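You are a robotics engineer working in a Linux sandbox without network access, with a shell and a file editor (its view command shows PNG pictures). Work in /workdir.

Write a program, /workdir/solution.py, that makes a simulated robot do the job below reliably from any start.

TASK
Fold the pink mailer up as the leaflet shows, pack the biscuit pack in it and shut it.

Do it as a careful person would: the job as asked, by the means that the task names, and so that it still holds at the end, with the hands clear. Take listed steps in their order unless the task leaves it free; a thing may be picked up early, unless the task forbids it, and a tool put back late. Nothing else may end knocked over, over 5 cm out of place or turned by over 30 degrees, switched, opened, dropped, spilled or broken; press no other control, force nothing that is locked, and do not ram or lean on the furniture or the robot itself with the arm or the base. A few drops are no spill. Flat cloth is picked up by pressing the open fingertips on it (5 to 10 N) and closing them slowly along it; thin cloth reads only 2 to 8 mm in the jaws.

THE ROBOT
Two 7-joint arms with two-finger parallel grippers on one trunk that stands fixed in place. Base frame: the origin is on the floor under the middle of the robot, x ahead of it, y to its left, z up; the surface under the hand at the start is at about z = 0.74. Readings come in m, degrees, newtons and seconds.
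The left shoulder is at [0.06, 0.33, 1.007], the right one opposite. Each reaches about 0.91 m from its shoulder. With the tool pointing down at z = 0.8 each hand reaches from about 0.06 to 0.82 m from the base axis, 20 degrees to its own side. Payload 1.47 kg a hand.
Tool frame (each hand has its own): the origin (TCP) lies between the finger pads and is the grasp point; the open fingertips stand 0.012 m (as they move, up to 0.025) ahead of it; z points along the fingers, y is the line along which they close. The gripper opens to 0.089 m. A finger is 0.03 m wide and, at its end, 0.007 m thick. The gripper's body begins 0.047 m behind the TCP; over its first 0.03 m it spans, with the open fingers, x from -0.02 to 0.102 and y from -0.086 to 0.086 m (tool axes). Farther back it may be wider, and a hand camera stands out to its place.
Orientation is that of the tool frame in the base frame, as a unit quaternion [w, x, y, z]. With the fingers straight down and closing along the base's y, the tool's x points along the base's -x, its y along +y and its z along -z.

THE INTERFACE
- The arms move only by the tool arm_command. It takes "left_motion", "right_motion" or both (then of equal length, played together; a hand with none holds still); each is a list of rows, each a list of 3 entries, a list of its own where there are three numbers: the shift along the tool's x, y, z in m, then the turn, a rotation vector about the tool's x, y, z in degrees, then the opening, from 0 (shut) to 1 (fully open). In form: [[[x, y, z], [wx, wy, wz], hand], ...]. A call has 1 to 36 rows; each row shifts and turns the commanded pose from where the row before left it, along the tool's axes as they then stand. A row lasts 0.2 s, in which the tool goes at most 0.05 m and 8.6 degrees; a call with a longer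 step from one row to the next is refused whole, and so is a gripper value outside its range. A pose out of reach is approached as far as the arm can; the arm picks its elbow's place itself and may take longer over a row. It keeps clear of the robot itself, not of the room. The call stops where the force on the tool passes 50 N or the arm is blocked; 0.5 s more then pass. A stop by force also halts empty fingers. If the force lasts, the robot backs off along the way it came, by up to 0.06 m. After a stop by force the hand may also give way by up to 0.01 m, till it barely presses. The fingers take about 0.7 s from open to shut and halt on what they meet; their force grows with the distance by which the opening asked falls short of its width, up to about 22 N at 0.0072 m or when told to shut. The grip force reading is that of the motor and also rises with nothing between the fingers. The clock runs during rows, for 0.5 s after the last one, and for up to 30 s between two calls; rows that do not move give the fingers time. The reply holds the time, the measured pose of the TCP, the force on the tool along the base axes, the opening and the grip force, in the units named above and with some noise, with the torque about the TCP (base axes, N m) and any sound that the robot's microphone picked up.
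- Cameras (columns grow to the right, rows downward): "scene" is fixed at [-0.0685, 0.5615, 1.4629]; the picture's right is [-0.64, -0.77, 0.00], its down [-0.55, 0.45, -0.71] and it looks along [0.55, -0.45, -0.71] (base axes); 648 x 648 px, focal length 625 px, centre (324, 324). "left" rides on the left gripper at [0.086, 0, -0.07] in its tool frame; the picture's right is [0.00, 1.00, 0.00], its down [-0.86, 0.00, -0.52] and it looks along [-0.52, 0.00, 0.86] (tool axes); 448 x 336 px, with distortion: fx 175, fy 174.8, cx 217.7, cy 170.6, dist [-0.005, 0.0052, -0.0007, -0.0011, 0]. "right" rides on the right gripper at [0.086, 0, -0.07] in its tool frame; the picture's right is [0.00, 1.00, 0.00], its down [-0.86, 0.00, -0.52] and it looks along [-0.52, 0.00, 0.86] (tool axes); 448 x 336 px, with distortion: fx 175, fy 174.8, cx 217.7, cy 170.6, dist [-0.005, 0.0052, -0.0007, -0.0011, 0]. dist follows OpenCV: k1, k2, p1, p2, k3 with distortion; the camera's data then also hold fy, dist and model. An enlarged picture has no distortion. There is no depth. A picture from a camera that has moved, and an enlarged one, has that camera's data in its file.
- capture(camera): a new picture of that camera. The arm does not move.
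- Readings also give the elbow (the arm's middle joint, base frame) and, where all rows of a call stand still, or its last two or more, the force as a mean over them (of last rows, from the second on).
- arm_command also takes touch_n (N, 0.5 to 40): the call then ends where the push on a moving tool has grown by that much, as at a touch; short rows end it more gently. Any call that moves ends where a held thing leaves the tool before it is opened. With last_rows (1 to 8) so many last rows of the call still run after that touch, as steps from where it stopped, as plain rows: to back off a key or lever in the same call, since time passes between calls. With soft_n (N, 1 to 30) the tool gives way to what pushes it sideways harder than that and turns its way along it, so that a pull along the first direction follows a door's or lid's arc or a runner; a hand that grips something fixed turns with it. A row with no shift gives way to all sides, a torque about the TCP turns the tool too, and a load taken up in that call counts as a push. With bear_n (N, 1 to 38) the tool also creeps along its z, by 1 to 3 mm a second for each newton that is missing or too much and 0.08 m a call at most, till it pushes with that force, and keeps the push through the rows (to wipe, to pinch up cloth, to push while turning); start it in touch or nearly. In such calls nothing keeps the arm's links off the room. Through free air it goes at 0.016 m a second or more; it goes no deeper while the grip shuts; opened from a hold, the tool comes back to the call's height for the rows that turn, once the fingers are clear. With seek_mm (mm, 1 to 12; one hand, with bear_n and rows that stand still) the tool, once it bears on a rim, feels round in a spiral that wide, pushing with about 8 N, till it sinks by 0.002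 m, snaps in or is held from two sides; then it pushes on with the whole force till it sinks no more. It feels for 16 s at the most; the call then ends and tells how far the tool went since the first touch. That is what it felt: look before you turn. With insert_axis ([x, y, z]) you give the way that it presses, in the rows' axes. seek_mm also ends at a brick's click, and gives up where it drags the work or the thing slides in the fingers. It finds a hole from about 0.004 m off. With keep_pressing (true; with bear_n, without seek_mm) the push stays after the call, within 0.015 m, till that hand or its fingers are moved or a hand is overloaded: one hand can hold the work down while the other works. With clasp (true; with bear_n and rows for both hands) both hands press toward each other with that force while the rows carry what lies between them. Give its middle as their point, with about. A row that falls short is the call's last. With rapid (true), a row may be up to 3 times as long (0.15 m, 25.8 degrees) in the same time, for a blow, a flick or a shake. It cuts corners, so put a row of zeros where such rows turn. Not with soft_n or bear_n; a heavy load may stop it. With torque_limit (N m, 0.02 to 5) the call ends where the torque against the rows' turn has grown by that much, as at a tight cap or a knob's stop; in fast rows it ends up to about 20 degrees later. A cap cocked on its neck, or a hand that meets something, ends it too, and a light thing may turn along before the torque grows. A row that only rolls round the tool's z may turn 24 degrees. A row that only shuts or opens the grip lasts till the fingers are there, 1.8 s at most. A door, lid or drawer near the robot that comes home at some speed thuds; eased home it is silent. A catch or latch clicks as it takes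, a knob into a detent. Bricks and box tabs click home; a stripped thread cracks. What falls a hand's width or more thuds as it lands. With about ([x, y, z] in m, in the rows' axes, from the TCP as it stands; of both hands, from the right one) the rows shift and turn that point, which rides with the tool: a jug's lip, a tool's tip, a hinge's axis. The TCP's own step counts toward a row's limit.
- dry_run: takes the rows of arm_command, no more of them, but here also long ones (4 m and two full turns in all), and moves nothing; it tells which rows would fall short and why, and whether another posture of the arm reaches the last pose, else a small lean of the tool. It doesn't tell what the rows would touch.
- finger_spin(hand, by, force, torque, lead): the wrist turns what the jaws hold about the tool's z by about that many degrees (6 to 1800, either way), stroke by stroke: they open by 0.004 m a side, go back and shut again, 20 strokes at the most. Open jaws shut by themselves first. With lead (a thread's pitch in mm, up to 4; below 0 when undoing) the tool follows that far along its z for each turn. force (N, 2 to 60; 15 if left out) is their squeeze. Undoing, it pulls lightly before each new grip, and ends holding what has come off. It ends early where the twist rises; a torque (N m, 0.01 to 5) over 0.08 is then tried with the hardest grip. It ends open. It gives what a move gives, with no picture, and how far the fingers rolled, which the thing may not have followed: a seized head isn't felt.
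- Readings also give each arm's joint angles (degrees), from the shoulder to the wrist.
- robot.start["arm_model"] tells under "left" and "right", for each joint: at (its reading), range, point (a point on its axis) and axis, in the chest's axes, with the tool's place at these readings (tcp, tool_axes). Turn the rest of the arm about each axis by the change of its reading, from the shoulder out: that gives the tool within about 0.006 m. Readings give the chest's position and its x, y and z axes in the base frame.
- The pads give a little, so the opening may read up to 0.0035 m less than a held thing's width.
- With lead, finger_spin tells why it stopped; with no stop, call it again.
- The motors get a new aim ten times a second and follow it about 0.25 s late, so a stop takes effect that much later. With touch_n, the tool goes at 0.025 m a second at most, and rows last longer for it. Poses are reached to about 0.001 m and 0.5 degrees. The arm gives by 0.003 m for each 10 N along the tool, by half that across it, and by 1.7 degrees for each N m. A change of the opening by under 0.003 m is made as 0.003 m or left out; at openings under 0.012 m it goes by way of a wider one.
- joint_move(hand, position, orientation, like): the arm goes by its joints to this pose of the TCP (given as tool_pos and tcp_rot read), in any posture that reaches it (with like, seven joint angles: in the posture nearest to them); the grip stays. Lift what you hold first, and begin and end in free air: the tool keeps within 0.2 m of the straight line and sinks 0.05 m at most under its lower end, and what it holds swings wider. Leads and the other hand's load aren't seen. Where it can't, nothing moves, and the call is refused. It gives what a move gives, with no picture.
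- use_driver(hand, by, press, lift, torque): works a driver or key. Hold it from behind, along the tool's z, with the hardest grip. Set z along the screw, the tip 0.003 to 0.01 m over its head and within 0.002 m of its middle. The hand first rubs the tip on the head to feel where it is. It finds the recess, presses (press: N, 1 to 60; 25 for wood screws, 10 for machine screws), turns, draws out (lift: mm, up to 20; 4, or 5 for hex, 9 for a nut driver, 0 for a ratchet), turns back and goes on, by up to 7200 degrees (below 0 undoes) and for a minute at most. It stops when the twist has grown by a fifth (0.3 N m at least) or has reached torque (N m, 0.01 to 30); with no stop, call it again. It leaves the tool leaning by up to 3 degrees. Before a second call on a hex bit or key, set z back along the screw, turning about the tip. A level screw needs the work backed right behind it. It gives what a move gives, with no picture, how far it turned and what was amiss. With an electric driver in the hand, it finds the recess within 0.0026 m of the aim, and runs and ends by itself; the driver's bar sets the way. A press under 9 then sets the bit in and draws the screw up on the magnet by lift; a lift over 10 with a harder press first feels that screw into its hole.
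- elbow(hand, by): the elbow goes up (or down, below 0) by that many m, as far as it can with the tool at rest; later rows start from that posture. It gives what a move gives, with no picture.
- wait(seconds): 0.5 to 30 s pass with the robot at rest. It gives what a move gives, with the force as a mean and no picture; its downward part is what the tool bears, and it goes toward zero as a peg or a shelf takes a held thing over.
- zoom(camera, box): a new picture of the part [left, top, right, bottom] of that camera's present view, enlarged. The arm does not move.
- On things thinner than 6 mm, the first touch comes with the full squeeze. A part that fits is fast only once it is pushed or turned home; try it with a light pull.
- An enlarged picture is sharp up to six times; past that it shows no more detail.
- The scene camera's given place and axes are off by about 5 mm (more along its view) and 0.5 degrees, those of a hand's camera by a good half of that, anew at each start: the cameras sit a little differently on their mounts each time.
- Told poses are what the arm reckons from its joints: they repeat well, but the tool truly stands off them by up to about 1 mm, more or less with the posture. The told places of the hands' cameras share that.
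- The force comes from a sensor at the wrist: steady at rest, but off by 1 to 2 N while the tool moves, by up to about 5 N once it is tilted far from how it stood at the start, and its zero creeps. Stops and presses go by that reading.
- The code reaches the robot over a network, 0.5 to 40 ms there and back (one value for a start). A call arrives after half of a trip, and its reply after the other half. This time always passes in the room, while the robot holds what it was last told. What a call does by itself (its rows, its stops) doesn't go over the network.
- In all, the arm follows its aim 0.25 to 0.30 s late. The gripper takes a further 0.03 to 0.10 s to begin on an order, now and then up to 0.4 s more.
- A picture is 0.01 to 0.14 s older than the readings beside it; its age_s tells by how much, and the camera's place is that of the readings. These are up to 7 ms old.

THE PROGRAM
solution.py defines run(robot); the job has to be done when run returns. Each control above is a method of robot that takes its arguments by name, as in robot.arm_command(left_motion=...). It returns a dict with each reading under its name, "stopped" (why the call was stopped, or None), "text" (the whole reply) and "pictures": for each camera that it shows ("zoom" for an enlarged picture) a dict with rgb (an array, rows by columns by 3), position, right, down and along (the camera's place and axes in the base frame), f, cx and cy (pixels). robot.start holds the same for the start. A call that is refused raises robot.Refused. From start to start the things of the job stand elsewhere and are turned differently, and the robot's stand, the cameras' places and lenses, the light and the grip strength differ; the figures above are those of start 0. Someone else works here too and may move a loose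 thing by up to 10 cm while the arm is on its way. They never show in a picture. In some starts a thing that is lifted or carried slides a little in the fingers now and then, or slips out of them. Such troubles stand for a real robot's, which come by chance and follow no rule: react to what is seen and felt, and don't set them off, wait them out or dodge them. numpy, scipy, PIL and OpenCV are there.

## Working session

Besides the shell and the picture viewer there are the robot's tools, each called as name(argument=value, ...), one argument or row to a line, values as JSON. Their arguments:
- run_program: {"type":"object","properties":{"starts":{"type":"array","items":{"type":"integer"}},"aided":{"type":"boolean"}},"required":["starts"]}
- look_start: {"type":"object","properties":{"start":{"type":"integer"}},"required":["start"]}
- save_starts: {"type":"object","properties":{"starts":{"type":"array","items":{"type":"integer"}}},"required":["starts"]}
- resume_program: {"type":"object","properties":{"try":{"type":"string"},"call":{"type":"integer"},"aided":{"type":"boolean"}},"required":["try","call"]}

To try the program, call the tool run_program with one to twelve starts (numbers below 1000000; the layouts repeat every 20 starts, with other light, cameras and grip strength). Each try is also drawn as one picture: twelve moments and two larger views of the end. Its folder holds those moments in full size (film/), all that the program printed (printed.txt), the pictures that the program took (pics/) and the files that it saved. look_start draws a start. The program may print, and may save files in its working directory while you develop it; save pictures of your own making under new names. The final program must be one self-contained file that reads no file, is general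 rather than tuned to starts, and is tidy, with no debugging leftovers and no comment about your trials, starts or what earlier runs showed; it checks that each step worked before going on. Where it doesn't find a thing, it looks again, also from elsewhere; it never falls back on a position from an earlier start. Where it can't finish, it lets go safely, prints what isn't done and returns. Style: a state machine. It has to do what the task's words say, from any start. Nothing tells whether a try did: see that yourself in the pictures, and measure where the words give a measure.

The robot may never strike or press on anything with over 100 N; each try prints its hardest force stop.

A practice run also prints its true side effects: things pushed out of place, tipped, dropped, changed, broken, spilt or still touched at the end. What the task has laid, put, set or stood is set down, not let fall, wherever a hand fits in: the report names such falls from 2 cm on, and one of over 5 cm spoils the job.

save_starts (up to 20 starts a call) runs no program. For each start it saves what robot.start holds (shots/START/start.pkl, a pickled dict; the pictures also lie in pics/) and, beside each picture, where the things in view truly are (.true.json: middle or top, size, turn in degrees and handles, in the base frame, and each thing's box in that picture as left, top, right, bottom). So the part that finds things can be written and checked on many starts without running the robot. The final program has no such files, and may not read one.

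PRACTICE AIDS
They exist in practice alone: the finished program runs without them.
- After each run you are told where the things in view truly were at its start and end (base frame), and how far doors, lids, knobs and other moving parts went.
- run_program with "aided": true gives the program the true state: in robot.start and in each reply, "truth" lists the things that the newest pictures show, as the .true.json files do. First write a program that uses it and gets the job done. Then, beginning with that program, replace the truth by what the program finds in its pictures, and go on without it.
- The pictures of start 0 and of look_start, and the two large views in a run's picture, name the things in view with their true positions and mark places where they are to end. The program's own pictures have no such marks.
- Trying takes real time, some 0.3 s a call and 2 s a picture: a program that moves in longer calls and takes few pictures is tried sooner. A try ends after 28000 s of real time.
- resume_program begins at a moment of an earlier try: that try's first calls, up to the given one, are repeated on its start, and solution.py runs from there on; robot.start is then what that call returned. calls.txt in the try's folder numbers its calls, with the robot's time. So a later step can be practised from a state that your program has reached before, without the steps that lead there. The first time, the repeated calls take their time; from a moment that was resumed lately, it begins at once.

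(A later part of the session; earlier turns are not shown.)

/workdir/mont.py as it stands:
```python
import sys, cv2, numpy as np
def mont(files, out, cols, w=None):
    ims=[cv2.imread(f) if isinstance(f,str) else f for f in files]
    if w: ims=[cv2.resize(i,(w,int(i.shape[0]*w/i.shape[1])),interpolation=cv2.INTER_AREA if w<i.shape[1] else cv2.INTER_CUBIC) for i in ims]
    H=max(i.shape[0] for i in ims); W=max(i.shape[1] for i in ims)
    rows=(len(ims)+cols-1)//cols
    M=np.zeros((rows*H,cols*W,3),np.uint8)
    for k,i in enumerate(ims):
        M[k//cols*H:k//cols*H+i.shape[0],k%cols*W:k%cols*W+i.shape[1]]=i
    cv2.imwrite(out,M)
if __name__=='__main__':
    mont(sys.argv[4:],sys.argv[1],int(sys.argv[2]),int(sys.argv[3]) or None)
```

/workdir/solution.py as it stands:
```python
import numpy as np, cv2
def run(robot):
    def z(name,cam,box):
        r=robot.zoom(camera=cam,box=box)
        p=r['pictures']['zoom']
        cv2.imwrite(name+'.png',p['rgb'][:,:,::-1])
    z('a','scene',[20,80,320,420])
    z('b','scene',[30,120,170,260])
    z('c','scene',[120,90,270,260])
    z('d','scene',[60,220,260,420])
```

run_program(
  starts=[5],
)

```text
start 5: the program ran to its end; ended at 0 s after 4 calls; force stops 0; side effects: none; picture: runs/003_start5/film.png
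truly, at the start (base frame, m): pink mailer middle [0.34, 0.161, 0.741], turned -86.0 degrees; biscuit pack middle [0.497, -0.123, 0.75], turned 128.0 degrees; pink mailer inside top [0.344, 0.161, 0.743], turned -86.0 degrees; pink mailer left back ear middle [0.41, 0.278, 0.741], turned to 0.0 degrees (shut 90.0, open 0.0); pink mailer left outer wall middle [0.332, 0.281, 0.741], turned to -0.0 degrees (shut 90.0, open 0.0); pink mailer left wall top middle [0.33, 0.31, 0.741], turned to 0.0 degrees (shut 90.0, open 0.0); pink mailer back wall middle [0.419, 0.166, 0.741], turned to -0.0 degrees (shut 90.0, open 0.0); pink mailer left inner wall middle [0.328, 0.34, 0.741], turned to 0.0 degrees (shut 90.0, open 0.0); pink mailer left lid wing middle [0.49, 0.272, 0.741], turned to 0.0 degrees (shut 90.0, open 0.0); pink mailer left front ear middle [0.255, 0.268, 0.741], turned to -0.0 degrees (shut 90.0, open 0.0); pink mailer lid middle [0.496, 0.171, 0.741], turned to -0.0 degrees (shut 90.0, open 0.0); pink mailer right back ear middle [0.424, 0.053, 0.741], turned to 0.0 degrees (shut 90.0, open 0.0); pink mailer right inner wall middle [0.351, -0.018, 0.741], turned to 0.0 degrees (shut 90.0, open 0.0); pink mailer front wall middle [0.261, 0.156, 0.741], turned to -0.0 degrees (shut 90.0, open 0.0); pink mailer right wall top middle [0.349, 0.011, 0.741], turned to 0.0 degrees (shut 90.0, open 0.0); pink mailer right lid wing middle [0.503, 0.07, 0.741], turned to 0.0 degrees (shut 90.0, open 0.0)
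truly, at the end (base frame, m): pink mailer middle [0.34, 0.161, 0.741], turned -86.0 degrees; biscuit pack middle [0.497, -0.123, 0.75], turned 128.0 degrees; pink mailer inside top [0.344, 0.161, 0.743], turned -86.0 degrees; pink mailer left back ear middle [0.41, 0.278, 0.741], turned to 0.0 degrees (shut 90.0, open 0.0); pink mailer left outer wall middle [0.332, 0.281, 0.741], turned to -0.0 degrees (shut 90.0, open 0.0); pink mailer left wall top middle [0.33, 0.31, 0.741], turned to 0.0 degrees (shut 90.0, open 0.0); pink mailer back wall middle [0.419, 0.166, 0.741], turned to -0.0 degrees (shut 90.0, open 0.0); pink mailer left inner wall middle [0.328, 0.34, 0.741], turned to 0.0 degrees (shut 90.0, open 0.0); pink mailer left lid wing middle [0.49, 0.272, 0.741], turned to 0.0 degrees (shut 90.0, open 0.0); pink mailer left front ear middle [0.255, 0.268, 0.741], turned to -0.0 degrees (shut 90.0, open 0.0); pink mailer lid middle [0.496, 0.171, 0.741], turned to -0.0 degrees (shut 90.0, open 0.0); pink mailer right back ear middle [0.424, 0.053, 0.741], turned to 0.0 degrees (shut 90.0, open 0.0); pink mailer right inner wall middle [0.351, -0.018, 0.741], turned to 0.0 degrees (shut 90.0, open 0.0); pink mailer front wall middle [0.261, 0.156, 0.741], turned to -0.0 degrees (shut 90.0, open 0.0); pink mailer right wall top middle [0.349, 0.011, 0.741], turned to 0.0 degrees (shut 90.0, open 0.0); pink mailer right lid wing middle [0.503, 0.07, 0.741], turned to 0.0 degrees (shut 90.0, open 0.0)
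truly, parts that move: pink mailer left back ear turns from 90 (shut) to 0 (open) degrees: 0 at the start, 0 to 0 on the way, 0 at the end; pink mailer left outer wall turns from 90 (shut) to 0 (open) degrees: -0 at the start, -0 to -0 on the way, -0 at the end; pink mailer left wall top turns from 90 (shut) to 0 (open) degrees: 0 at the start, 0 to 0 on the way, 0 at the end; pink mailer back wall turns from 90 (shut) to 0 (open) degrees: -0 at the start, -0 to -0 on the way, -0 at the end; pink mailer left inner wall turns from 90 (shut) to 0 (open) degrees: 0 at the start, 0 to 0 on the way, 0 at the end; pink mailer left lid wing turns from 90 (shut) to 0 (open) degrees: 0 at the start, 0 to 0 on the way, 0 at the end; pink mailer left front ear turns from 90 (shut) to 0 (open) degrees: -0 at the start, -0 to -0 on the way, -0 at the end; pink mailer lid turns from 90 (shut) to 0 (open) degrees: -0 at the start, -0 to -0 on the way, -0 at the end
```

```bash
cd /workdir; python3 mont.py v/a.png 2 0 runs/003_start5/{a,b,c,d}.png; ls runs/003_start5/film
```

```text
00_0s.png
01_0s.png
02_0s.png
03_0s.png
04_0s.png
05_0s.png
06_0s.png
07_0s.png
08_0s.png
09_0s.png
10_0s.png
11_0s.png
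```

View /workdir/v/a.png

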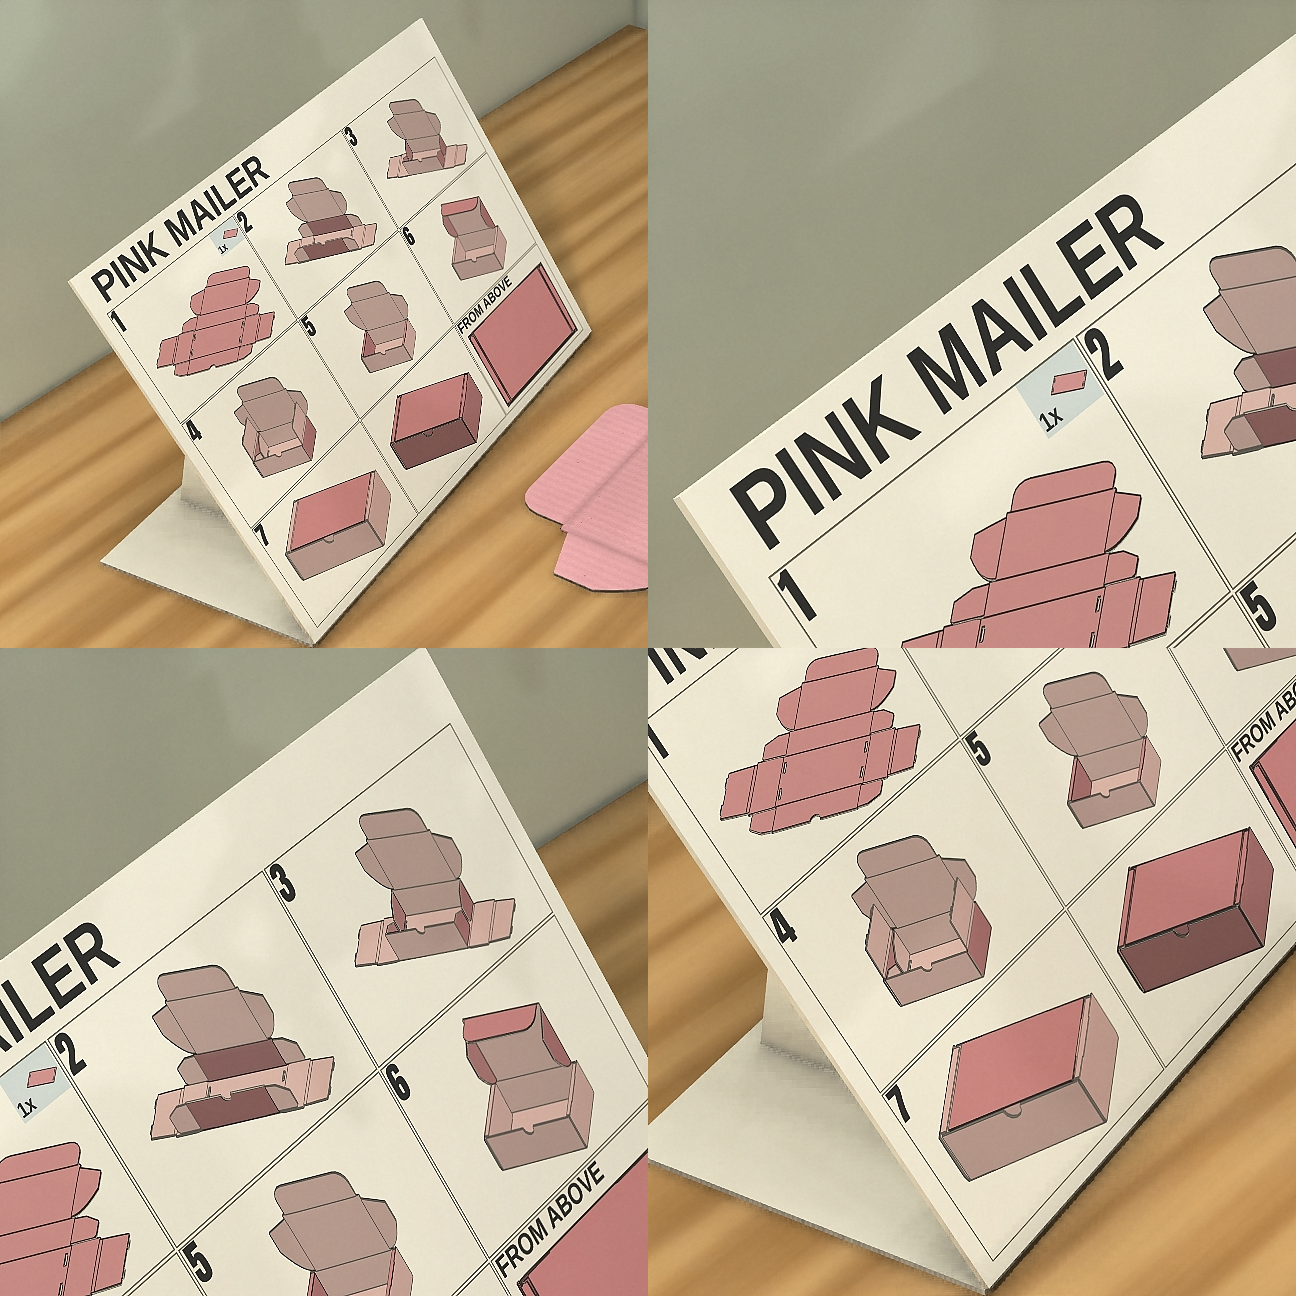

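View /workdir/runs/003_start5/film.png

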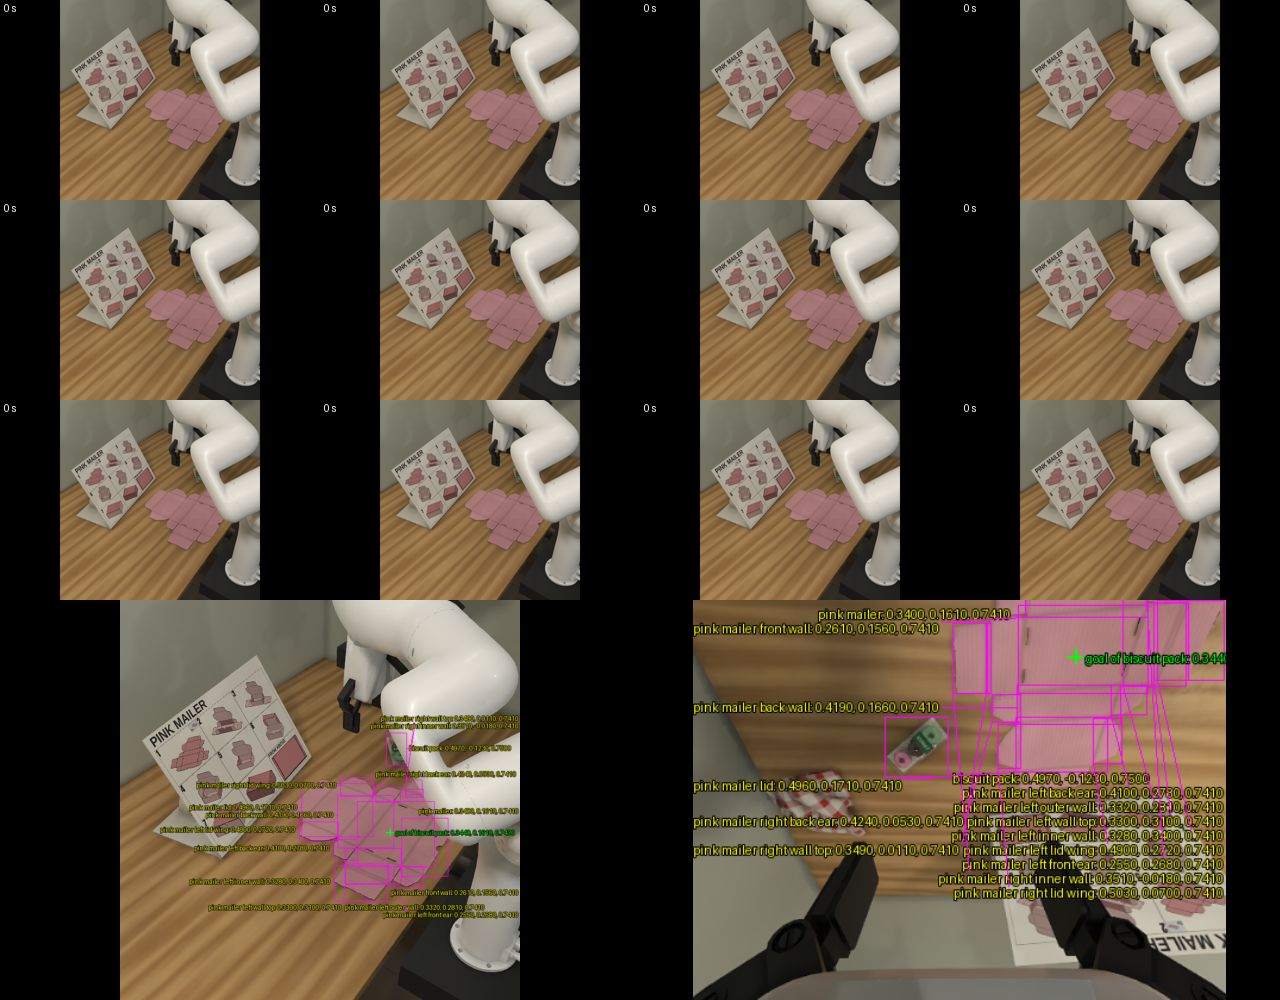

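```bash
cd /workdir; cat > geo.py <<'E'
import json,pickle,numpy as np,collections
D=collections.defaultdict(lambda:collections.defaultdict(list))
poses={}
for i in range(20):
    T={}
    for c in ['scene','left','right']:
        for t in json.load(open(f'shots/{i}/pics/000_{c}.true.json'))['things']: T[t['name']]=t
    m=T['pink mailer']; c=np.array(m['centre'])
    a=np.radians(m['yaw']+90)
    if 'pink mailer left inner wall' in T and 'pink mailer right inner wall' in T:
        d=np.array(T['pink mailer left inner wall']['handles'][0])-T['pink mailer right inner wall']['handles'][0]
        a=np.arctan2(d[1],d[0])-np.pi/2
    R=np.array([[np.cos(a),-np.sin(a),0],[np.sin(a),np.cos(a),0],[0,0,1]])
    poses[i]=(c[0],c[1],a)
    for n,t in T.items():
        if n.startswith('pink'):
            for k in ['centre','pivot','top']:
                if k in t: D[n][k].append(R.T@(np.array(t[k])-c))
            if 'handles' in t: D[n]['h'].append(R.T@(np.array(t['handles'][0])-c))
            if 'axis' in t: D[n]['axis'].append(R.T@np.array(t['axis'])/1000)
        elif n!='biscuit pack': print(i,t)
for n in sorted(D):
    print(n,len(D[n]['centre']),{k:np.round(np.mean(v,0)*1000,1).tolist() for k,v in D[n].items() if len(v)})
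pickle.dump(poses,open('poses.pkl','wb'))
E
python3 geo.py
```

```text
7 {'name': 'tea towel', 'centre': [0.67, -0.477, 0.761], 'corners': [[0.598, -0.409, 0.741], [0.636, -0.573, 0.751], [0.722, -0.566, 0.741], [0.771, -0.378, 0.744]], 'top_z': 0.811, 'own_corners': [[0.692, -0.392, 0.741], [0.615, -0.499, 0.741], [0.623, -0.562, 0.755], [0.76, -0.421, 0.741]], 'lies_open': 0.23, 'box': [93, 134, 191, 205]}
18 {'name': 'mailer leaflet', 'centre': [0.71, 0.277, 0.873], 'size': [0.42, 0.193, 0.265], 'yaw': -74.0, 'tilt': 0, 'foot_top_z': [0.74, 1.005], 'box': [282, 177, 453, 345]}
pink mailer 20 {'centre': [0.0, 0.0, 0.0]}
pink mailer back wall 18 {'centre': [79.1, -0.0, 0.0], 'pivot': [52.5, 0.1, 0.0], 'axis': [0.0, -1.0, 0.0]}
pink mailer front wall 5 {'centre': [-78.9, -0.1, 0.0], 'pivot': [-52.7, -0.1, 0.0], 'axis': [-0.0, 1.0, 0.0]}
pink mailer inside 0 {'top': [4.1, 0.1, 2.0]}
pink mailer left back ear 20 {'centre': [77.6, 112.8, 0.0], 'pivot': [79.6, 89.9, 0.0], 'h': [73.7, 130.6, 0.0], 'axis': [1.0, 0.0, 0.0]}
pink mailer left front ear 16 {'centre': [-77.6, 112.7, 0.0], 'pivot': [-79.7, 89.9, 0.0], 'h': [-73.7, 130.4, 0.0], 'axis': [1.0, 0.0, 0.0]}
pink mailer left inner wall 19 {'centre': [-0.0, 179.1, 0.0], 'pivot': [0.0, 153.1, 0.0], 'h': [0.0, 197.4, 0.0], 'axis': [1.0, 0.0, 0.0]}
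pink mailer left lid wing 18 {'centre': [157.3, 101.2, 0.0], 'pivot': [154.8, 82.1, 0.0], 'h': [168.2, 118.1, 0.0], 'axis': [1.0, 0.0, 0.0]}
pink mailer left outer wall 20 {'centre': [-0.1, 120.1, 0.0], 'pivot': [0.1, 93.3, 0.0], 'axis': [1.0, 0.0, 0.0]}
pink mailer left wall top 20 {'centre': [0.0, 149.8, 0.0], 'pivot': [-0.1, 146.4, 0.0], 'axis': [1.0, 0.0, 0.0]}
pink mailer lid 16 {'centre': [156.6, 0.2, 0.0], 'pivot': [105.6, 0.1, 0.0], 'axis': [0.0, -1.0, 0.0]}
pink mailer right back ear 19 {'centre': [77.8, -112.5, 0.0], 'pivot': [79.9, -89.8, 0.0], 'h': [73.9, -130.3, 0.0], 'axis': [-1.0, -0.0, 0.0]}
pink mailer right front ear 7 {'centre': [-77.5, -112.8, 0.0], 'pivot': [-79.8, -90.0, 0.0], 'h': [-73.7, -130.4, 0.0], 'axis': [-1.0, -0.0, 0.0]}
pink mailer right inner wall 20 {'centre': [0.2, -179.1, 0.0], 'pivot': [0.1, -153.0, 0.0], 'h': [0.1, -197.4, 0.0], 'axis': [-1.0, -0.0, 0.0]}
pink mailer right lid wing 16 {'centre': [157.3, -100.9, 0.0], 'pivot': [154.9, -81.9, 0.0], 'h': [168.4, -117.8, 0.0], 'axis': [-1.0, -0.0, 0.0]}
pink mailer right outer wall 16 {'centre': [0.2, -119.9, 0.0], 'pivot': [0.2, -93.3, 0.0], 'axis': [-1.0, -0.0, 0.0]}
pink mailer right wall top 18 {'centre': [0.0, -149.7, 0.0], 'pivot': [0.1, -146.4, 0.0], 'axis': [-1.0, -0.0, 0.0]}
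pink mailer tuck flap 10 {'centre': [230.2, 0.3, 0.0], 'pivot': [207.2, 0.3, 0.0], 'h': [245.2, 0.3, 0.0], 'axis': [0.0, -1.0, 0.0]}
```

```bash
cd /workdir; cat > lib.py <<'E'
import numpy as np, cv2, time, json
from scipy.spatial.transform import Rotation as Rot
np.set_printoptions(precision=4, suppress=True, linewidth=200)
TZ=0.74
def unit(v):
    v=np.asarray(v,float); return v/np.linalg.norm(v)
def rot(axis,deg):
    return Rot.from_rotvec(unit(axis)*np.radians(deg)).as_matrix()
X,Y,Z=np.eye(3)
DOWN=np.array([[-1.,0,0],[0,1,0],[0,0,-1]])
def quat2R(q): return Rot.from_quat([q[1],q[2],q[3],q[0]]).as_matrix()
def R2quat(R):
    q=Rot.from_matrix(R).as_quat(); return [float(q[3]),float(q[0]),float(q[1]),float(q[2])]
class Bot:
    def __init__(s,robot):
        s.r=robot; s.last=robot.start; s.n=0
        s.p={};s.R={};s.g={}
        for h in('left','right'):
            s.sync(h); s.g[h]=min(1,s.last[h+'_width']/0.0888)
            if s.g[h]<0.03: s.g[h]=0
        s.T={}
        s.note(robot.start)
    def note(s,r):
        s.last=r
        if r.get('truth'):
            t=r['truth']; t=t['things'] if isinstance(t,dict) else t
            s.now={x['name'].replace('pink mailer ',''):x for x in t}
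            s.T.update(s.now)
        return r
    def sync(s,h):
        s.p[h]=np.array(s.last[h+'_tool_pos']); s.R[h]=quat2R(s.last[h+'_tcp_rot'])
    def pos(s,h): return np.array(s.last[h+'_tool_pos'])
    def F(s,h): return np.array(s.last[h+'_contact_force'])
    def plan(s,h,wps,v,w):
        p,R,g=s.p[h],s.R[h],s.g[h]; out=[]
        for wp in wps:
            P,Q,G=(list(wp)+[None]*3)[:3]
            P=p if P is None else np.asarray(P,float); Q=R if Q is None else Q; G=g if G is None else G
            rv=Rot.from_matrix(R.T@Q).as_rotvec()
            n=max(1,int(np.ceil(max(np.linalg.norm(P-p)/(v*.2),np.degrees(np.linalg.norm(rv))/(w*.2))-1e-6)))
            if len(wp)>3: n=max(n,wp[3])
            for k in range(1,n+1):
                out.append((p+(P-p)*k/n,R@Rot.from_rotvec(rv*k/n).as_matrix(),g+(G-g)*k/n))
            p,R,g=P,Q,G
        return out
    def play(s,tr,**kw):
        n=max(len(t) for t in tr.values())
        for h in tr: tr[h]=tr[h]+[tr[h][-1]]*(n-len(tr[h]))
        for a in range(0,n,36):
            args={}
            for h,t in tr.items():
                rows=[]
                for P,Q,G in t[a:a+36]:
                    rows.append([(s.R[h].T@(P-s.p[h])).tolist(),np.degrees(Rot.from_matrix(s.R[h].T@Q).as_rotvec()).tolist(),float(np.clip(G,0,1))])
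                    s.p[h],s.R[h],s.g[h]=P,Q,G
                args[h+'_motion']=rows
            r=s.note(s.r.arm_command(**args,**kw)); s.n+=1
            if r['stopped']:
                print('STOP',r['stopped'])
                for h in tr: s.sync(h)
                break
        return r
    def go(s,left=None,right=None,v=0.2,w=40,**kw):
        tr={h:s.plan(h,wps,v,w) for h,wps in(('left',left),('right',right)) if wps}
        return s.play(tr,**kw)
    def mv(s,h,*wps,**kw):
        return s.go(**{h:list(wps)},**kw)
    def st(s,tag=''):
        print(tag,'t=%.1f'%s.last['clock'],*[f"{h[0].upper()} p{s.pos(h)} e{np.round((s.pos(h)-s.p[h])*1000,1)} F{s.F(h)} w{s.last[h+'_width']}" for h in('left','right')])
    def ang(s,tag=''):
        ab=lambda n:''.join(w[0] for w in n.split()).upper()
        print(tag,' '.join(f"{ab(n)}={t['now']:.0f}" for n,t in sorted(s.now.items()) if 'now' in t), s.now.get('pink mailer',{}).get('centre'),s.now.get('pink mailer',{}).get('yaw'),s.now.get('pink mailer',{}).get('tilt'))
    def frame(s):
        m=s.T['pink mailer']; c=np.array(m['centre']); c[2]=TZ
        a=np.radians(m['yaw']+90)
        return c,rot(Z,np.degrees(a))
def project(pic,P):
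    d=np.asarray(P,float)-pic['position']
    z=d@pic['along']
    return np.stack([pic['cx']+pic['f']*(d@pic['right'])/z,pic['cy']+pic['f']*(d@pic['down'])/z],-1)
def snap(b,name,P,half=0.2,cam='scene'):
    pic=b.r.start['pictures'].get(cam) if cam=='scene' and b.r.start['pictures'].get(cam) else None
    if pic is None:
        pic=b.note(b.r.capture(camera=cam))['pictures'][cam]
    c=project(pic,P); k=half*pic['f']/((np.asarray(P)-pic['position'])@pic['along'])
    H,W=pic['rgb'].shape[:2]; k=min(k,H/2)
    c=np.clip(c,k,[W-k,H-k])
    r=b.note(b.r.zoom(camera=cam,box=[int(c[0]-k),int(c[1]-k),int(c[0]+k),int(c[1]+k)]))
    cv2.imwrite(name+'.png',r['pictures']['zoom']['rgb'][:,:,::-1])
    return r['pictures']['zoom']
E
cat > e.py <<'E'
def run(robot):
    b=Bot(robot); c,M=b.frame()
    W=lambda u,v,z:c+M@np.array([u,v,z])/1000
    t0=time.time()
    r=b.go(left=[(W(0,250,250),M@DOWN,1)],right=[(W(100,-190,60),M@DOWN,0)])
    print(r['text']); print(r.keys(), r['pictures'].keys(), time.time()-t0)
    for g in (0,0.25,0.5,0.75,1):
        b.mv('right',(W(100,-190,35),None,g,5))
        r=b.mv('right',(W(100,-190,5),),v=0.01,touch_n=2); b.st('touch g=%g'%g)
        if g==0: print(r['text'])
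        b.mv('right',(None,None,None,3)); b.st('  still')
        b.mv('right',(b.p['right']-Z*0.002,),(None,None,None,3)); b.st('  -2')
        b.mv('right',(None,None,None,3)); b.st('  still')
        b.mv('right',(W(100,-190,35),))
    b.mv('right',(W(0,0,35),None,0))
    r=b.mv('right',(W(0,0,5),),v=0.01,touch_n=2); b.st('touch card')
    b.mv('right',(None,None,None,3)); b.st('  still')
    b.mv('right',(W(0,0,60),))
    b.go(left=[(W(0,350,300),)],right=[(W(0,0,150),M@rot(Y,-75)@DOWN,0)])
    b.st()
    for k,(R,g) in enumerate([(M@rot(Y,-75)@DOWN,0),(M@rot(Y,-75)@DOWN,0.5),(M@rot(Y,-75)@DOWN,1),(M@rot(Y,-75)@rot(Z,90)@DOWN,0)]):
        b.mv('right',(W(0,0,150),R,g,5)); b.st()
        p=snap(b,'g%d'%k,b.p['right']-R[:,2]*0.04,0.11)
        json.dump({'pic':{a:np.asarray(v).tolist() for a,v in p.items() if a!='rgb'},'p':b.pos('right').tolist(),'q':b.last['right_tcp_rot']},open('g%d.json'%k,'w'))
    print(time.time()-t0)
E
cat lib.py e.py > solution.py
```

```text
(no output)
```

run_program(
  starts=[16],
  aided=true,
)

```text
start 16: the program crashed; ended at 55 s after 38 calls; force stops 0; side effects: none; picture: runs/004_start16/film.png
truly, at the start (base frame, m): pink mailer middle [0.39, 0.118, 0.741], turned -101.0 degrees; biscuit pack middle [0.604, -0.131, 0.75], turned -15.0 degrees; pink mailer inside top [0.394, 0.117, 0.743], turned -101.0 degrees; pink mailer left inner wall middle [0.424, 0.294, 0.741], turned to 0.0 degrees (shut 90.0, open 0.0); pink mailer left back ear middle [0.488, 0.214, 0.741], turned to 0.0 degrees (shut 90.0, open 0.0); pink mailer left wall top middle [0.418, 0.265, 0.741], turned to 0.0 degrees (shut 90.0, open 0.0); pink mailer left lid wing middle [0.564, 0.188, 0.741], turned to 0.0 degrees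 (shut 90.0, open 0.0); pink mailer left outer wall middle [0.413, 0.236, 0.741], turned to -0.0 degrees (shut 90.0, open 0.0); pink mailer right inner wall middle [0.356, -0.058, 0.741], turned to 0.0 degrees (shut 90.0, open 0.0); pink mailer right back ear middle [0.445, -0.007, 0.741], turned to 0.0 degrees (shut 90.0, open 0.0); pink mailer right wall top middle [0.362, -0.029, 0.741], turned to 0.0 degrees (shut 90.0, open 0.0); pink mailer right lid wing middle [0.526, -0.011, 0.741], turned to 0.0 degrees (shut 90.0, open 0.0); pink mailer right outer wall middle [0.368, 0.0, 0.741], turned to -0.0 degrees (shut 90.0, open 0.0); pink mailer left front ear middle [0.335, 0.243, 0.741], turned to -0.0 degrees (shut 90.0, open 0.0); pink mailer back wall middle [0.468, 0.103, 0.741], turned to -0.0 degrees (shut 90.0, open 0.0); pink mailer lid middle [0.544, 0.089, 0.741], turned to -0.0 degrees (shut 90.0, open 0.0)
truly, at the end (base frame, m): pink mailer middle [0.39, 0.118, 0.742], turned -101.0 degrees; biscuit pack middle [0.604, -0.131, 0.75], turned -15.0 degrees; pink mailer inside top [0.394, 0.117, 0.743], turned -101.0 degrees; pink mailer back wall middle [0.468, 0.103, 0.741], turned to 0.0 degrees (shut 90.0, open 0.0); pink mailer front wall middle [0.313, 0.133, 0.742], turned to 0.0 degrees (shut 90.0, open 0.0); pink mailer right outer wall middle [0.367, 0.0, 0.742], turned to 0.0 degrees (shut 90.0, open 0.0); pink mailer left outer wall middle [0.413, 0.236, 0.742], turned to 0.0 degrees (shut 90.0, open 0.0); pink mailer right back ear middle [0.445, -0.007, 0.742], turned to 0.0 degrees (shut 90.0, open 0.0); pink mailer right front ear middle [0.293, 0.022, 0.742], turned to 0.0 degrees (shut 90.0, open 0.0); pink mailer left back ear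 middle [0.488, 0.214, 0.742], turned to 0.0 degrees (shut 90.0, open 0.0); pink mailer left front ear middle [0.335, 0.243, 0.742], turned to -0.0 degrees (shut 90.0, open 0.0); pink mailer right wall top middle [0.362, -0.029, 0.742], turned to -0.0 degrees (shut 90.0, open 0.0); pink mailer left wall top middle [0.418, 0.265, 0.742], turned to -0.0 degrees (shut 90.0, open 0.0); pink mailer lid middle [0.544, 0.089, 0.742], turned to 0.0 degrees (shut 90.0, open 0.0); pink mailer right inner wall middle [0.356, -0.058, 0.742], turned to -0.0 degrees (shut 90.0, open 0.0); pink mailer left inner wall middle [0.424, 0.294, 0.742], turned to -0.0 degrees (shut 90.0, open 0.0)
truly, parts that move: pink mailer left inner wall turns from 90 (shut) to 0 (open) degrees: 0 at the start, 0 to 0 on the way, -0 at the end; pink mailer left back ear turns from 90 (shut) to 0 (open) degrees: 0 at the start, 0 to 0 on the way, 0 at the end; pink mailer left wall top turns from 90 (shut) to 0 (open) degrees: 0 at the start, 0 to 0 on the way, -0 at the end; pink mailer left lid wing turns from 90 (shut) to 0 (open) degrees: 0 at the start, 0 to 0 on the way, 0 at the end; pink mailer left outer wall turns from 90 (shut) to 0 (open) degrees: -0 at the start, -0 to -0 on the way, 0 at the end; pink mailer right inner wall turns from 90 (shut) to 0 (open) degrees: 0 at the start, 0 to 0 on the way, -0 at the end; pink mailer right back ear turns from 90 (shut) to 0 (open) degrees: 0 at the start, 0 to 0 on the way, 0 at the end; pink mailer right wall top turns from 90 (shut) to 0 (open) degrees: 0 at the start, 0 to 0 on the way, -0 at the end
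 0.3] w0.0888 R p[ 0.4519 -0.0872  0.7588] e[0.1 0.3 1.8] F[-1.2 -0.6  3.9] w0.0672
  still t=34.9 L p[0.4378 0.3632 0.9906] e[ 0.1 -0.2  0.6] F[ 0.3 -0.2  0. ] w0.0888 R p[ 0.4519 -0.0872  0.7588] e[0.1 0.3 1.8] F[-1.3 -0.6  3.8] w0.0672
STOP stopped in row 13 (right hand): the force on the tool changed by as much as was asked; the commanded pose now lies on the row's line, as far along as the tool got
touch g=1 t=40.5 L p[0.4379 0.3632 0.9905] e[ 0.2 -0.2  0.5] F[0.2 0.2 0.3] w0.0888 R p[ 0.4522 -0.0872  0.7532] e[0. 0. 0.] F[-0.2 -0.6  1.3] w0.0888
  still t=41.6 L p[0.4379 0.3632 0.9905] e[ 0.2 -0.2  0.5] F[0.2 0.  0.2] w0.0888 R p[ 0.4522 -0.0872  0.7533] e[0.  0.  0.1] F[ 0.  -0.2  0.9] w0.0888
  -2 t=43.0 L p[0.4379 0.3632 0.9905] e[ 0.2 -0.2  0.5] F[ 0.1  0.  -0.1] w0.0888 R p[ 0.4522 -0.087   0.7527] e[0.  0.2 1.5] F[-0.7 -0.4  3.1] w0.0893
  still t=44.2 L p[0.4379 0.3632 0.9905] e[ 0.2 -0.2  0.5] F[0.4 0.2 0.3] w0.0888 R p[ 0.4522 -0.087   0.7527] e[0.  0.2 1.5] F[-0.6 -0.4  2.8] w0.0893
STOP stopped in row 6 (right hand): the force on the tool changed by as much as was asked; the commanded pose now lies on the row's line, as far along as the tool got
touch card t=48.5 L p[0.4379 0.3632 0.9905] e[ 0.2 -0.2  0.5] F[ 0.4  0.1 -0.2] w0.0888 R p[0.3894 0.1183 0.7667] e[0. 0. 0.] F[ 0.1 -0.4  0.3] w0.0
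  still t=49.6 L p[0.4379 0.3632 0.9905] e[ 0.2 -0.2  0.5] F[ 0.2  0.1 -0.1] w0.0888 R p[0.3895 0.1184 0.7668] e[0.1 0.1 0.1] F[ 0.2 -0.3 -0.1] w0.0
 t=53.1 L p[0.4569 0.4613 1.0403] e[ 0.1 -0.3  0.3] F[-0.3  0.3 -0.1] w0.0888 R p[0.3904 0.1174 0.8898] e[ 0.4 -0.6 -0.2] F[-0.3  0.3 -0.3] w0.0
 t=54.7 L p[0.4569 0.4613 1.0403] e[ 0.1 -0.3  0.3] F[-0.5  0.3  0.1] w0.0888 R p[0.3904 0.1173 0.8897] e[ 0.4 -0.7 -0.3] F[-0.3  0.2 -0.3] w0.0
Traceback (most recent call last):
  File "solution.py", line 114, in run
    json.dump({'pic':{a:np.asarray(v).tolist() for a,v in p.items() if a!='rgb'},'p':b.pos('right').tolist(),'q':b.last['right_tcp_rot']},open('g%d.json'%k,'w'))
                                                                                     ~~~~~^^^^^^^^^
  File "solution.py", line 32, in pos
    def pos(s,h): return np.array(s.last[h+'_tool_pos'])
                                  ~~~~~~^^^^^^^^^^^^^^^
KeyError: 'right_tool_pos'
```

```bash
cd /workdir; sed -E 's/L p.*w0.0888 R/R/' runs/004_start16/printed.txt | cut -c1-400 | head -75 | grep -v -E "^(left_|chest|right_elbow|STOP)"; ls runs/004_start16/pics | head -20
```

```text
clock: 1.9
right_tool_pos: [0.4514, -0.0876, 0.8001]
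right_tcp_rot: [0.0, 0.095, 0.995, 0.0]
right_contact_force: [0.2, -0.2, 0.0]
right_wrist_torque: [0.02, 0.04, 0.0]
right_width: 0.0
right_gripper_force: 16.2
right_joint angles: [41.4, 14.0, -9.6, 130.3, 4.0, 35.9, -140.2]
left joints allow a turn about the tool's z of: [30.0, -360.0]
right joints allow a turn about the tool's z of: [350.0, -40.0]
dict_keys(['stopped', 'text', 'clock', 'left_tool_pos', 'left_tcp_rot', 'left_contact_force', 'left_wrist_torque', 'left_width', 'left_gripper_force', 'left_joint angles', 'left_elbow', 'right_tool_pos', 'right_tcp_rot', 'right_contact_force', 'right_wrist_torque', 'right_width', 'right_gripper_force', 'right_joint angles', 'right_elbow', "left joints allow a turn about the tool's z of", "right jo
touch g=0 t=5.5 R p[ 0.4519 -0.0874  0.7637] e[0. 0. 0.] F[ 0.4 -0.1  0.4] w0.0
clock: 5.5
right_tool_pos: [0.4519, -0.0874, 0.7637]
right_tcp_rot: [0.0, 0.095, 0.995, 0.0]
right_contact_force: [0.4, -0.1, 0.4]
right_wrist_torque: [0.03, 0.06, 0.01]
right_width: 0.0
right_gripper_force: 16.0
right_joint angles: [40.2, 19.2, -8.2, 130.6, 5.3, 30.5, -141.2]
right joints allow a turn about the tool's z of: [350.0, -80.0]
stopped in row 8 (right hand): the force on the tool changed by as much as was asked; the commanded pose now lies on the row's line, as far along as the tool got
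  still t=6.7 R p[ 0.4519 -0.0876  0.7637] e[ 0.  -0.2  0. ] F[ 0.4 -0.2  0.2] w0.0
  -2 t=8.1 R p[ 0.452  -0.0875  0.7637] e[ 0.1 -0.1  2. ] F[-1.3 -1.2  4.6] w0.0
  still t=9.3 R p[ 0.452  -0.0875  0.7637] e[ 0.1 -0.1  2. ] F[-1.1 -1.1  4.5] w0.0
touch g=0.25 t=14.0 R p[ 0.452  -0.0875  0.7645] e[0. 0. 0.] F[0.6 0.  0.7] w0.0223
  still t=15.2 R p[ 0.4519 -0.0875  0.7645] e[-0.1  0.   0. ] F[0.4 0.  0.4] w0.0223
  -2 t=16.6 R p[ 0.452  -0.0873  0.7644] e[0.  0.2 1.9] F[-1.1 -0.9  4.7] w0.0223
  still t=17.8 R p[ 0.452  -0.0873  0.7644] e[0.  0.2 1.9] F[-1.1 -0.5  4.6] w0.0223
touch g=0.5 t=22.3 R p[ 0.452  -0.0879  0.7631] e[0. 0. 0.] F[ 0.2 -0.2  0.2] w0.0444
  still t=23.5 R p[ 0.452  -0.0879  0.7631] e[0. 0. 0.] F[ 0.4 -0.2  0.3] w0.0444
  -2 t=24.9 R p[ 0.4521 -0.0877  0.763 ] e[0.1 0.2 1.9] F[-1.3 -0.7  4.1] w0.0449
  still t=26.0 R p[ 0.4521 -0.0877  0.763 ] e[0.1 0.2 1.9] F[-1.2 -0.7  4.2] w0.0449
touch g=0.75 t=31.1 R p[ 0.4518 -0.0875  0.759 ] e[0. 0. 0.] F[0.  0.  0.5] w0.0667
  still t=32.3 R p[ 0.4518 -0.0875  0.759 ] e[0. 0. 0.] F[ 0.1 -0.2  0.4] w0.0667
  -2 t=33.7 R p[ 0.4519 -0.0872  0.7588] e[0.1 0.3 1.8] F[-1.2 -0.6  3.9] w0.0672
  still t=34.9 R p[ 0.4519 -0.0872  0.7588] e[0.1 0.3 1.8] F[-1.3 -0.6  3.8] w0.0672
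touch g=1 t=40.5 R p[ 0.4522 -0.0872  0.7532] e[0. 0. 0.] F[-0.2 -0.6  1.3] w0.0888
  still t=41.6 R p[ 0.4522 -0.0872  0.7533] e[0.  0.  0.1] F[ 0.  -0.2  0.9] w0.0888
  -2 t=43.0 R p[ 0.4522 -0.087   0.7527] e[0.  0.2 1.5] F[-0.7 -0.4  3.1] w0.0893
  still t=44.2 R p[ 0.4522 -0.087   0.7527] e[0.  0.2 1.5] F[-0.6 -0.4  2.8] w0.0893
touch card t=48.5 R p[0.3894 0.1183 0.7667] e[0. 0. 0.] F[ 0.1 -0.4  0.3] w0.0
  still t=49.6 R p[0.3895 0.1184 0.7668] e[0.1 0.1 0.1] F[ 0.2 -0.3 -0.1] w0.0
 t=53.1 R p[0.3904 0.1174 0.8898] e[ 0.4 -0.6 -0.2] F[-0.3  0.3 -0.3] w0.0
 t=54.7 R p[0.3904 0.1173 0.8897] e[ 0.4 -0.7 -0.3] F[-0.3  0.2 -0.3] w0.0
Traceback (most recent call last):
000_left.json
000_left.png
000_right.json
000_right.png
000_scene.json
000_scene.png
047_zoom.json
047_zoom.png
```

run_program(
  starts=[16],
  aided=true,
)

```text
start 16: the program ran to its end; ended at 13 s after 14 calls; force stops 0; side effects: none; picture: runs/005_start16/film.png
truly, at the start (base frame, m): pink mailer middle [0.39, 0.118, 0.741], turned -101.0 degrees; biscuit pack middle [0.604, -0.131, 0.75], turned -15.0 degrees; pink mailer inside top [0.394, 0.117, 0.743], turned -101.0 degrees; pink mailer left inner wall middle [0.424, 0.294, 0.741], turned to 0.0 degrees (shut 90.0, open 0.0); pink mailer left back ear middle [0.488, 0.214, 0.741], turned to 0.0 degrees (shut 90.0, open 0.0); pink mailer left wall top middle [0.418, 0.265, 0.741], turned to 0.0 degrees (shut 90.0, open 0.0); pink mailer left lid wing middle [0.564, 0.188, 0.741], turned to 0.0 degrees (shut 90.0, open 0.0); pink mailer left outer wall middle [0.413, 0.236, 0.741], turned to -0.0 degrees (shut 90.0, open 0.0); pink mailer right inner wall middle [0.356, -0.058, 0.741], turned to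 0.0 degrees (shut 90.0, open 0.0); pink mailer right back ear middle [0.445, -0.007, 0.741], turned to 0.0 degrees (shut 90.0, open 0.0); pink mailer right wall top middle [0.362, -0.029, 0.741], turned to 0.0 degrees (shut 90.0, open 0.0); pink mailer right lid wing middle [0.526, -0.011, 0.741], turned to 0.0 degrees (shut 90.0, open 0.0); pink mailer right outer wall middle [0.368, 0.0, 0.741], turned to -0.0 degrees (shut 90.0, open 0.0); pink mailer left front ear middle [0.335, 0.243, 0.741], turned to -0.0 degrees (shut 90.0, open 0.0); pink mailer back wall middle [0.468, 0.103, 0.741], turned to -0.0 degrees (shut 90.0, open 0.0); pink mailer lid middle [0.544, 0.089, 0.741], turned to -0.0 degrees (shut 90.0, open 0.0)
truly, at the end (base frame, m): pink mailer middle [0.39, 0.118, 0.741], turned -101.0 degrees; biscuit pack middle [0.604, -0.131, 0.75], turned -15.0 degrees; pink mailer inside top [0.394, 0.117, 0.743], turned -101.0 degrees; pink mailer left inner wall middle [0.424, 0.294, 0.741], turned to 0.0 degrees (shut 90.0, open 0.0); pink mailer left wall top middle [0.418, 0.265, 0.741], turned to 0.0 degrees (shut 90.0, open 0.0); pink mailer right lid wing middle [0.526, -0.011, 0.741], turned to 0.0 degrees (shut 90.0, open 0.0); pink mailer lid middle [0.544, 0.089, 0.741], turned to -0.0 degrees (shut 90.0, open 0.0); pink mailer right back ear middle [0.445, -0.007, 0.741], turned to 0.0 degrees (shut 90.0, open 0.0); pink mailer back wall middle [0.468, 0.103, 0.741], turned to -0.0 degrees (shut 90.0, open 0.0); pink mailer tuck flap middle [0.616, 0.075, 0.741], turned to -0.0 degrees (shut 90.0, open 0.0); pink mailer left outer wall middle [0.413, 0.236, 0.741], turned to -0.0 degrees (shut 90.0, open 0.0); pink mailer left back ear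 middle [0.488, 0.214, 0.741], turned to 0.0 degrees (shut 90.0, open 0.0); pink mailer left front ear middle [0.335, 0.243, 0.741], turned to -0.0 degrees (shut 90.0, open 0.0); pink mailer right outer wall middle [0.368, 0.0, 0.741], turned to -0.0 degrees (shut 90.0, open 0.0); pink mailer left lid wing middle [0.564, 0.188, 0.741], turned to 0.0 degrees (shut 90.0, open 0.0); pink mailer right inner wall middle [0.356, -0.058, 0.741], turned to 0.0 degrees (shut 90.0, open 0.0)
truly, parts that move: pink mailer left inner wall turns from 90 (shut) to 0 (open) degrees: 0 at the start, 0 to 0 on the way, 0 at the end; pink mailer left back ear turns from 90 (shut) to 0 (open) degrees: 0 at the start, 0 to 0 on the way, 0 at the end; pink mailer left wall top turns from 90 (shut) to 0 (open) degrees: 0 at the start, 0 to 0 on the way, 0 at the end; pink mailer left lid wing turns from 90 (shut) to 0 (open) degrees: 0 at the start, 0 to 0 on the way, 0 at the end; pink mailer left outer wall turns from 90 (shut) to 0 (open) degrees: -0 at the start, -0 to -0 on the way, -0 at the end; pink mailer right inner wall turns from 90 (shut) to 0 (open) degrees: 0 at the start, 0 to 0 on the way, 0 at the end; pink mailer right back ear turns from 90 (shut) to 0 (open) degrees: 0 at the start, 0 to 0 on the way, 0 at the end; pink mailer right wall top turns from 90 (shut) to 0 (open) degrees: 0 at the start, 0 to 0 on the way, 0 at the end
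4.668133020401001
 t=5.6 L p[0.4576 0.4606 1.0399] e[ 0.8 -1.  -0.1] F[0.2 0.  0.1] w0.0888 R p[0.5204 0.0302 1.1   ] e[0.4 0.2 0. ] F[-0.5  0.7  0.1] w0.0
 t=8.3 L p[0.4576 0.4605 1.04  ] e[ 0.8 -1.1  0. ] F[0.1 0.1 0.2] w0.0888 R p[0.5205 0.03   1.1   ] e[0.5 0.  0. ] F[-0.4  0.6 -0.2] w0.0439
 t=10.1 L p[0.4576 0.4605 1.04  ] e[ 0.8 -1.1  0. ] F[0.  0.1 0.3] w0.0888 R p[0.5205 0.03   1.1   ] e[0.5 0.  0. ] F[-0.2  0.6 -0.3] w0.0888
 t=13.2 L p[0.4575 0.4604 1.0401] e[ 0.7 -1.2  0.1] F[0.2 0.  0.4] w0.0888 R p[0.5207 0.0298 1.1002] e[ 0.7 -0.2  0.2] F[ 0.1  0.  -0.1] w0.0
13.002417087554932
```

```bash
cd /workdir; cat > t.py <<'E'
exec(open('lib.py').read())
from mont import mont
d='runs/005_start16/'
ims=[]
for k in range(4):
    J=json.load(open(d+f'g{k}.json')); pic={a:np.array(v) for a,v in J['pic'].items()}
    R=quat2R(J['q']); p=np.array(J['p'])
    im=cv2.imread(d+f'g{k}.png')
    # rectify on plane through TCP: lateral axis, z axis
    lat=R[:,1] if k<3 else R[:,0]
    S=4.; n=900
    a=(np.arange(n)-n/2)/S/1000; zz=(np.arange(700)/S-135)/1000
    A,ZZ=np.meshgrid(a,zz)
    P=p+A[...,None]*lat+ZZ[...,None]*R[:,2]
    if k<3: P=P+Z*0.015
    uv=project(pic,P).astype(np.float32)-.5
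    o=cv2.remap(im,uv[...,0],uv[...,1],cv2.INTER_CUBIC)
    o=(255*(o/255.)**0.6).astype(np.uint8)
    for x in range(-110,111,10):
        cv2.line(o,(int(n/2+x*S),0),(int(n/2+x*S),8),(255,0,0),1); 
        if x%20==0: cv2.putText(o,str(x),(int(n/2+x*S)-10,22),0,.4,(255,0,0))
        for z in range(-130,41,10): cv2.circle(o,(int(n/2+x*S),int((z+135)*S)),1,(0,0,255) if x and z else (0,255,0),-1)
    for z in range(-120,41,20): cv2.putText(o,str(z),(2,int((z+135)*S)+4),0,.4,(255,0,0))
    ims.append(o)
mont(ims,'v/a.png',2)
E
python3 t.py
```

```text
(no output)
```

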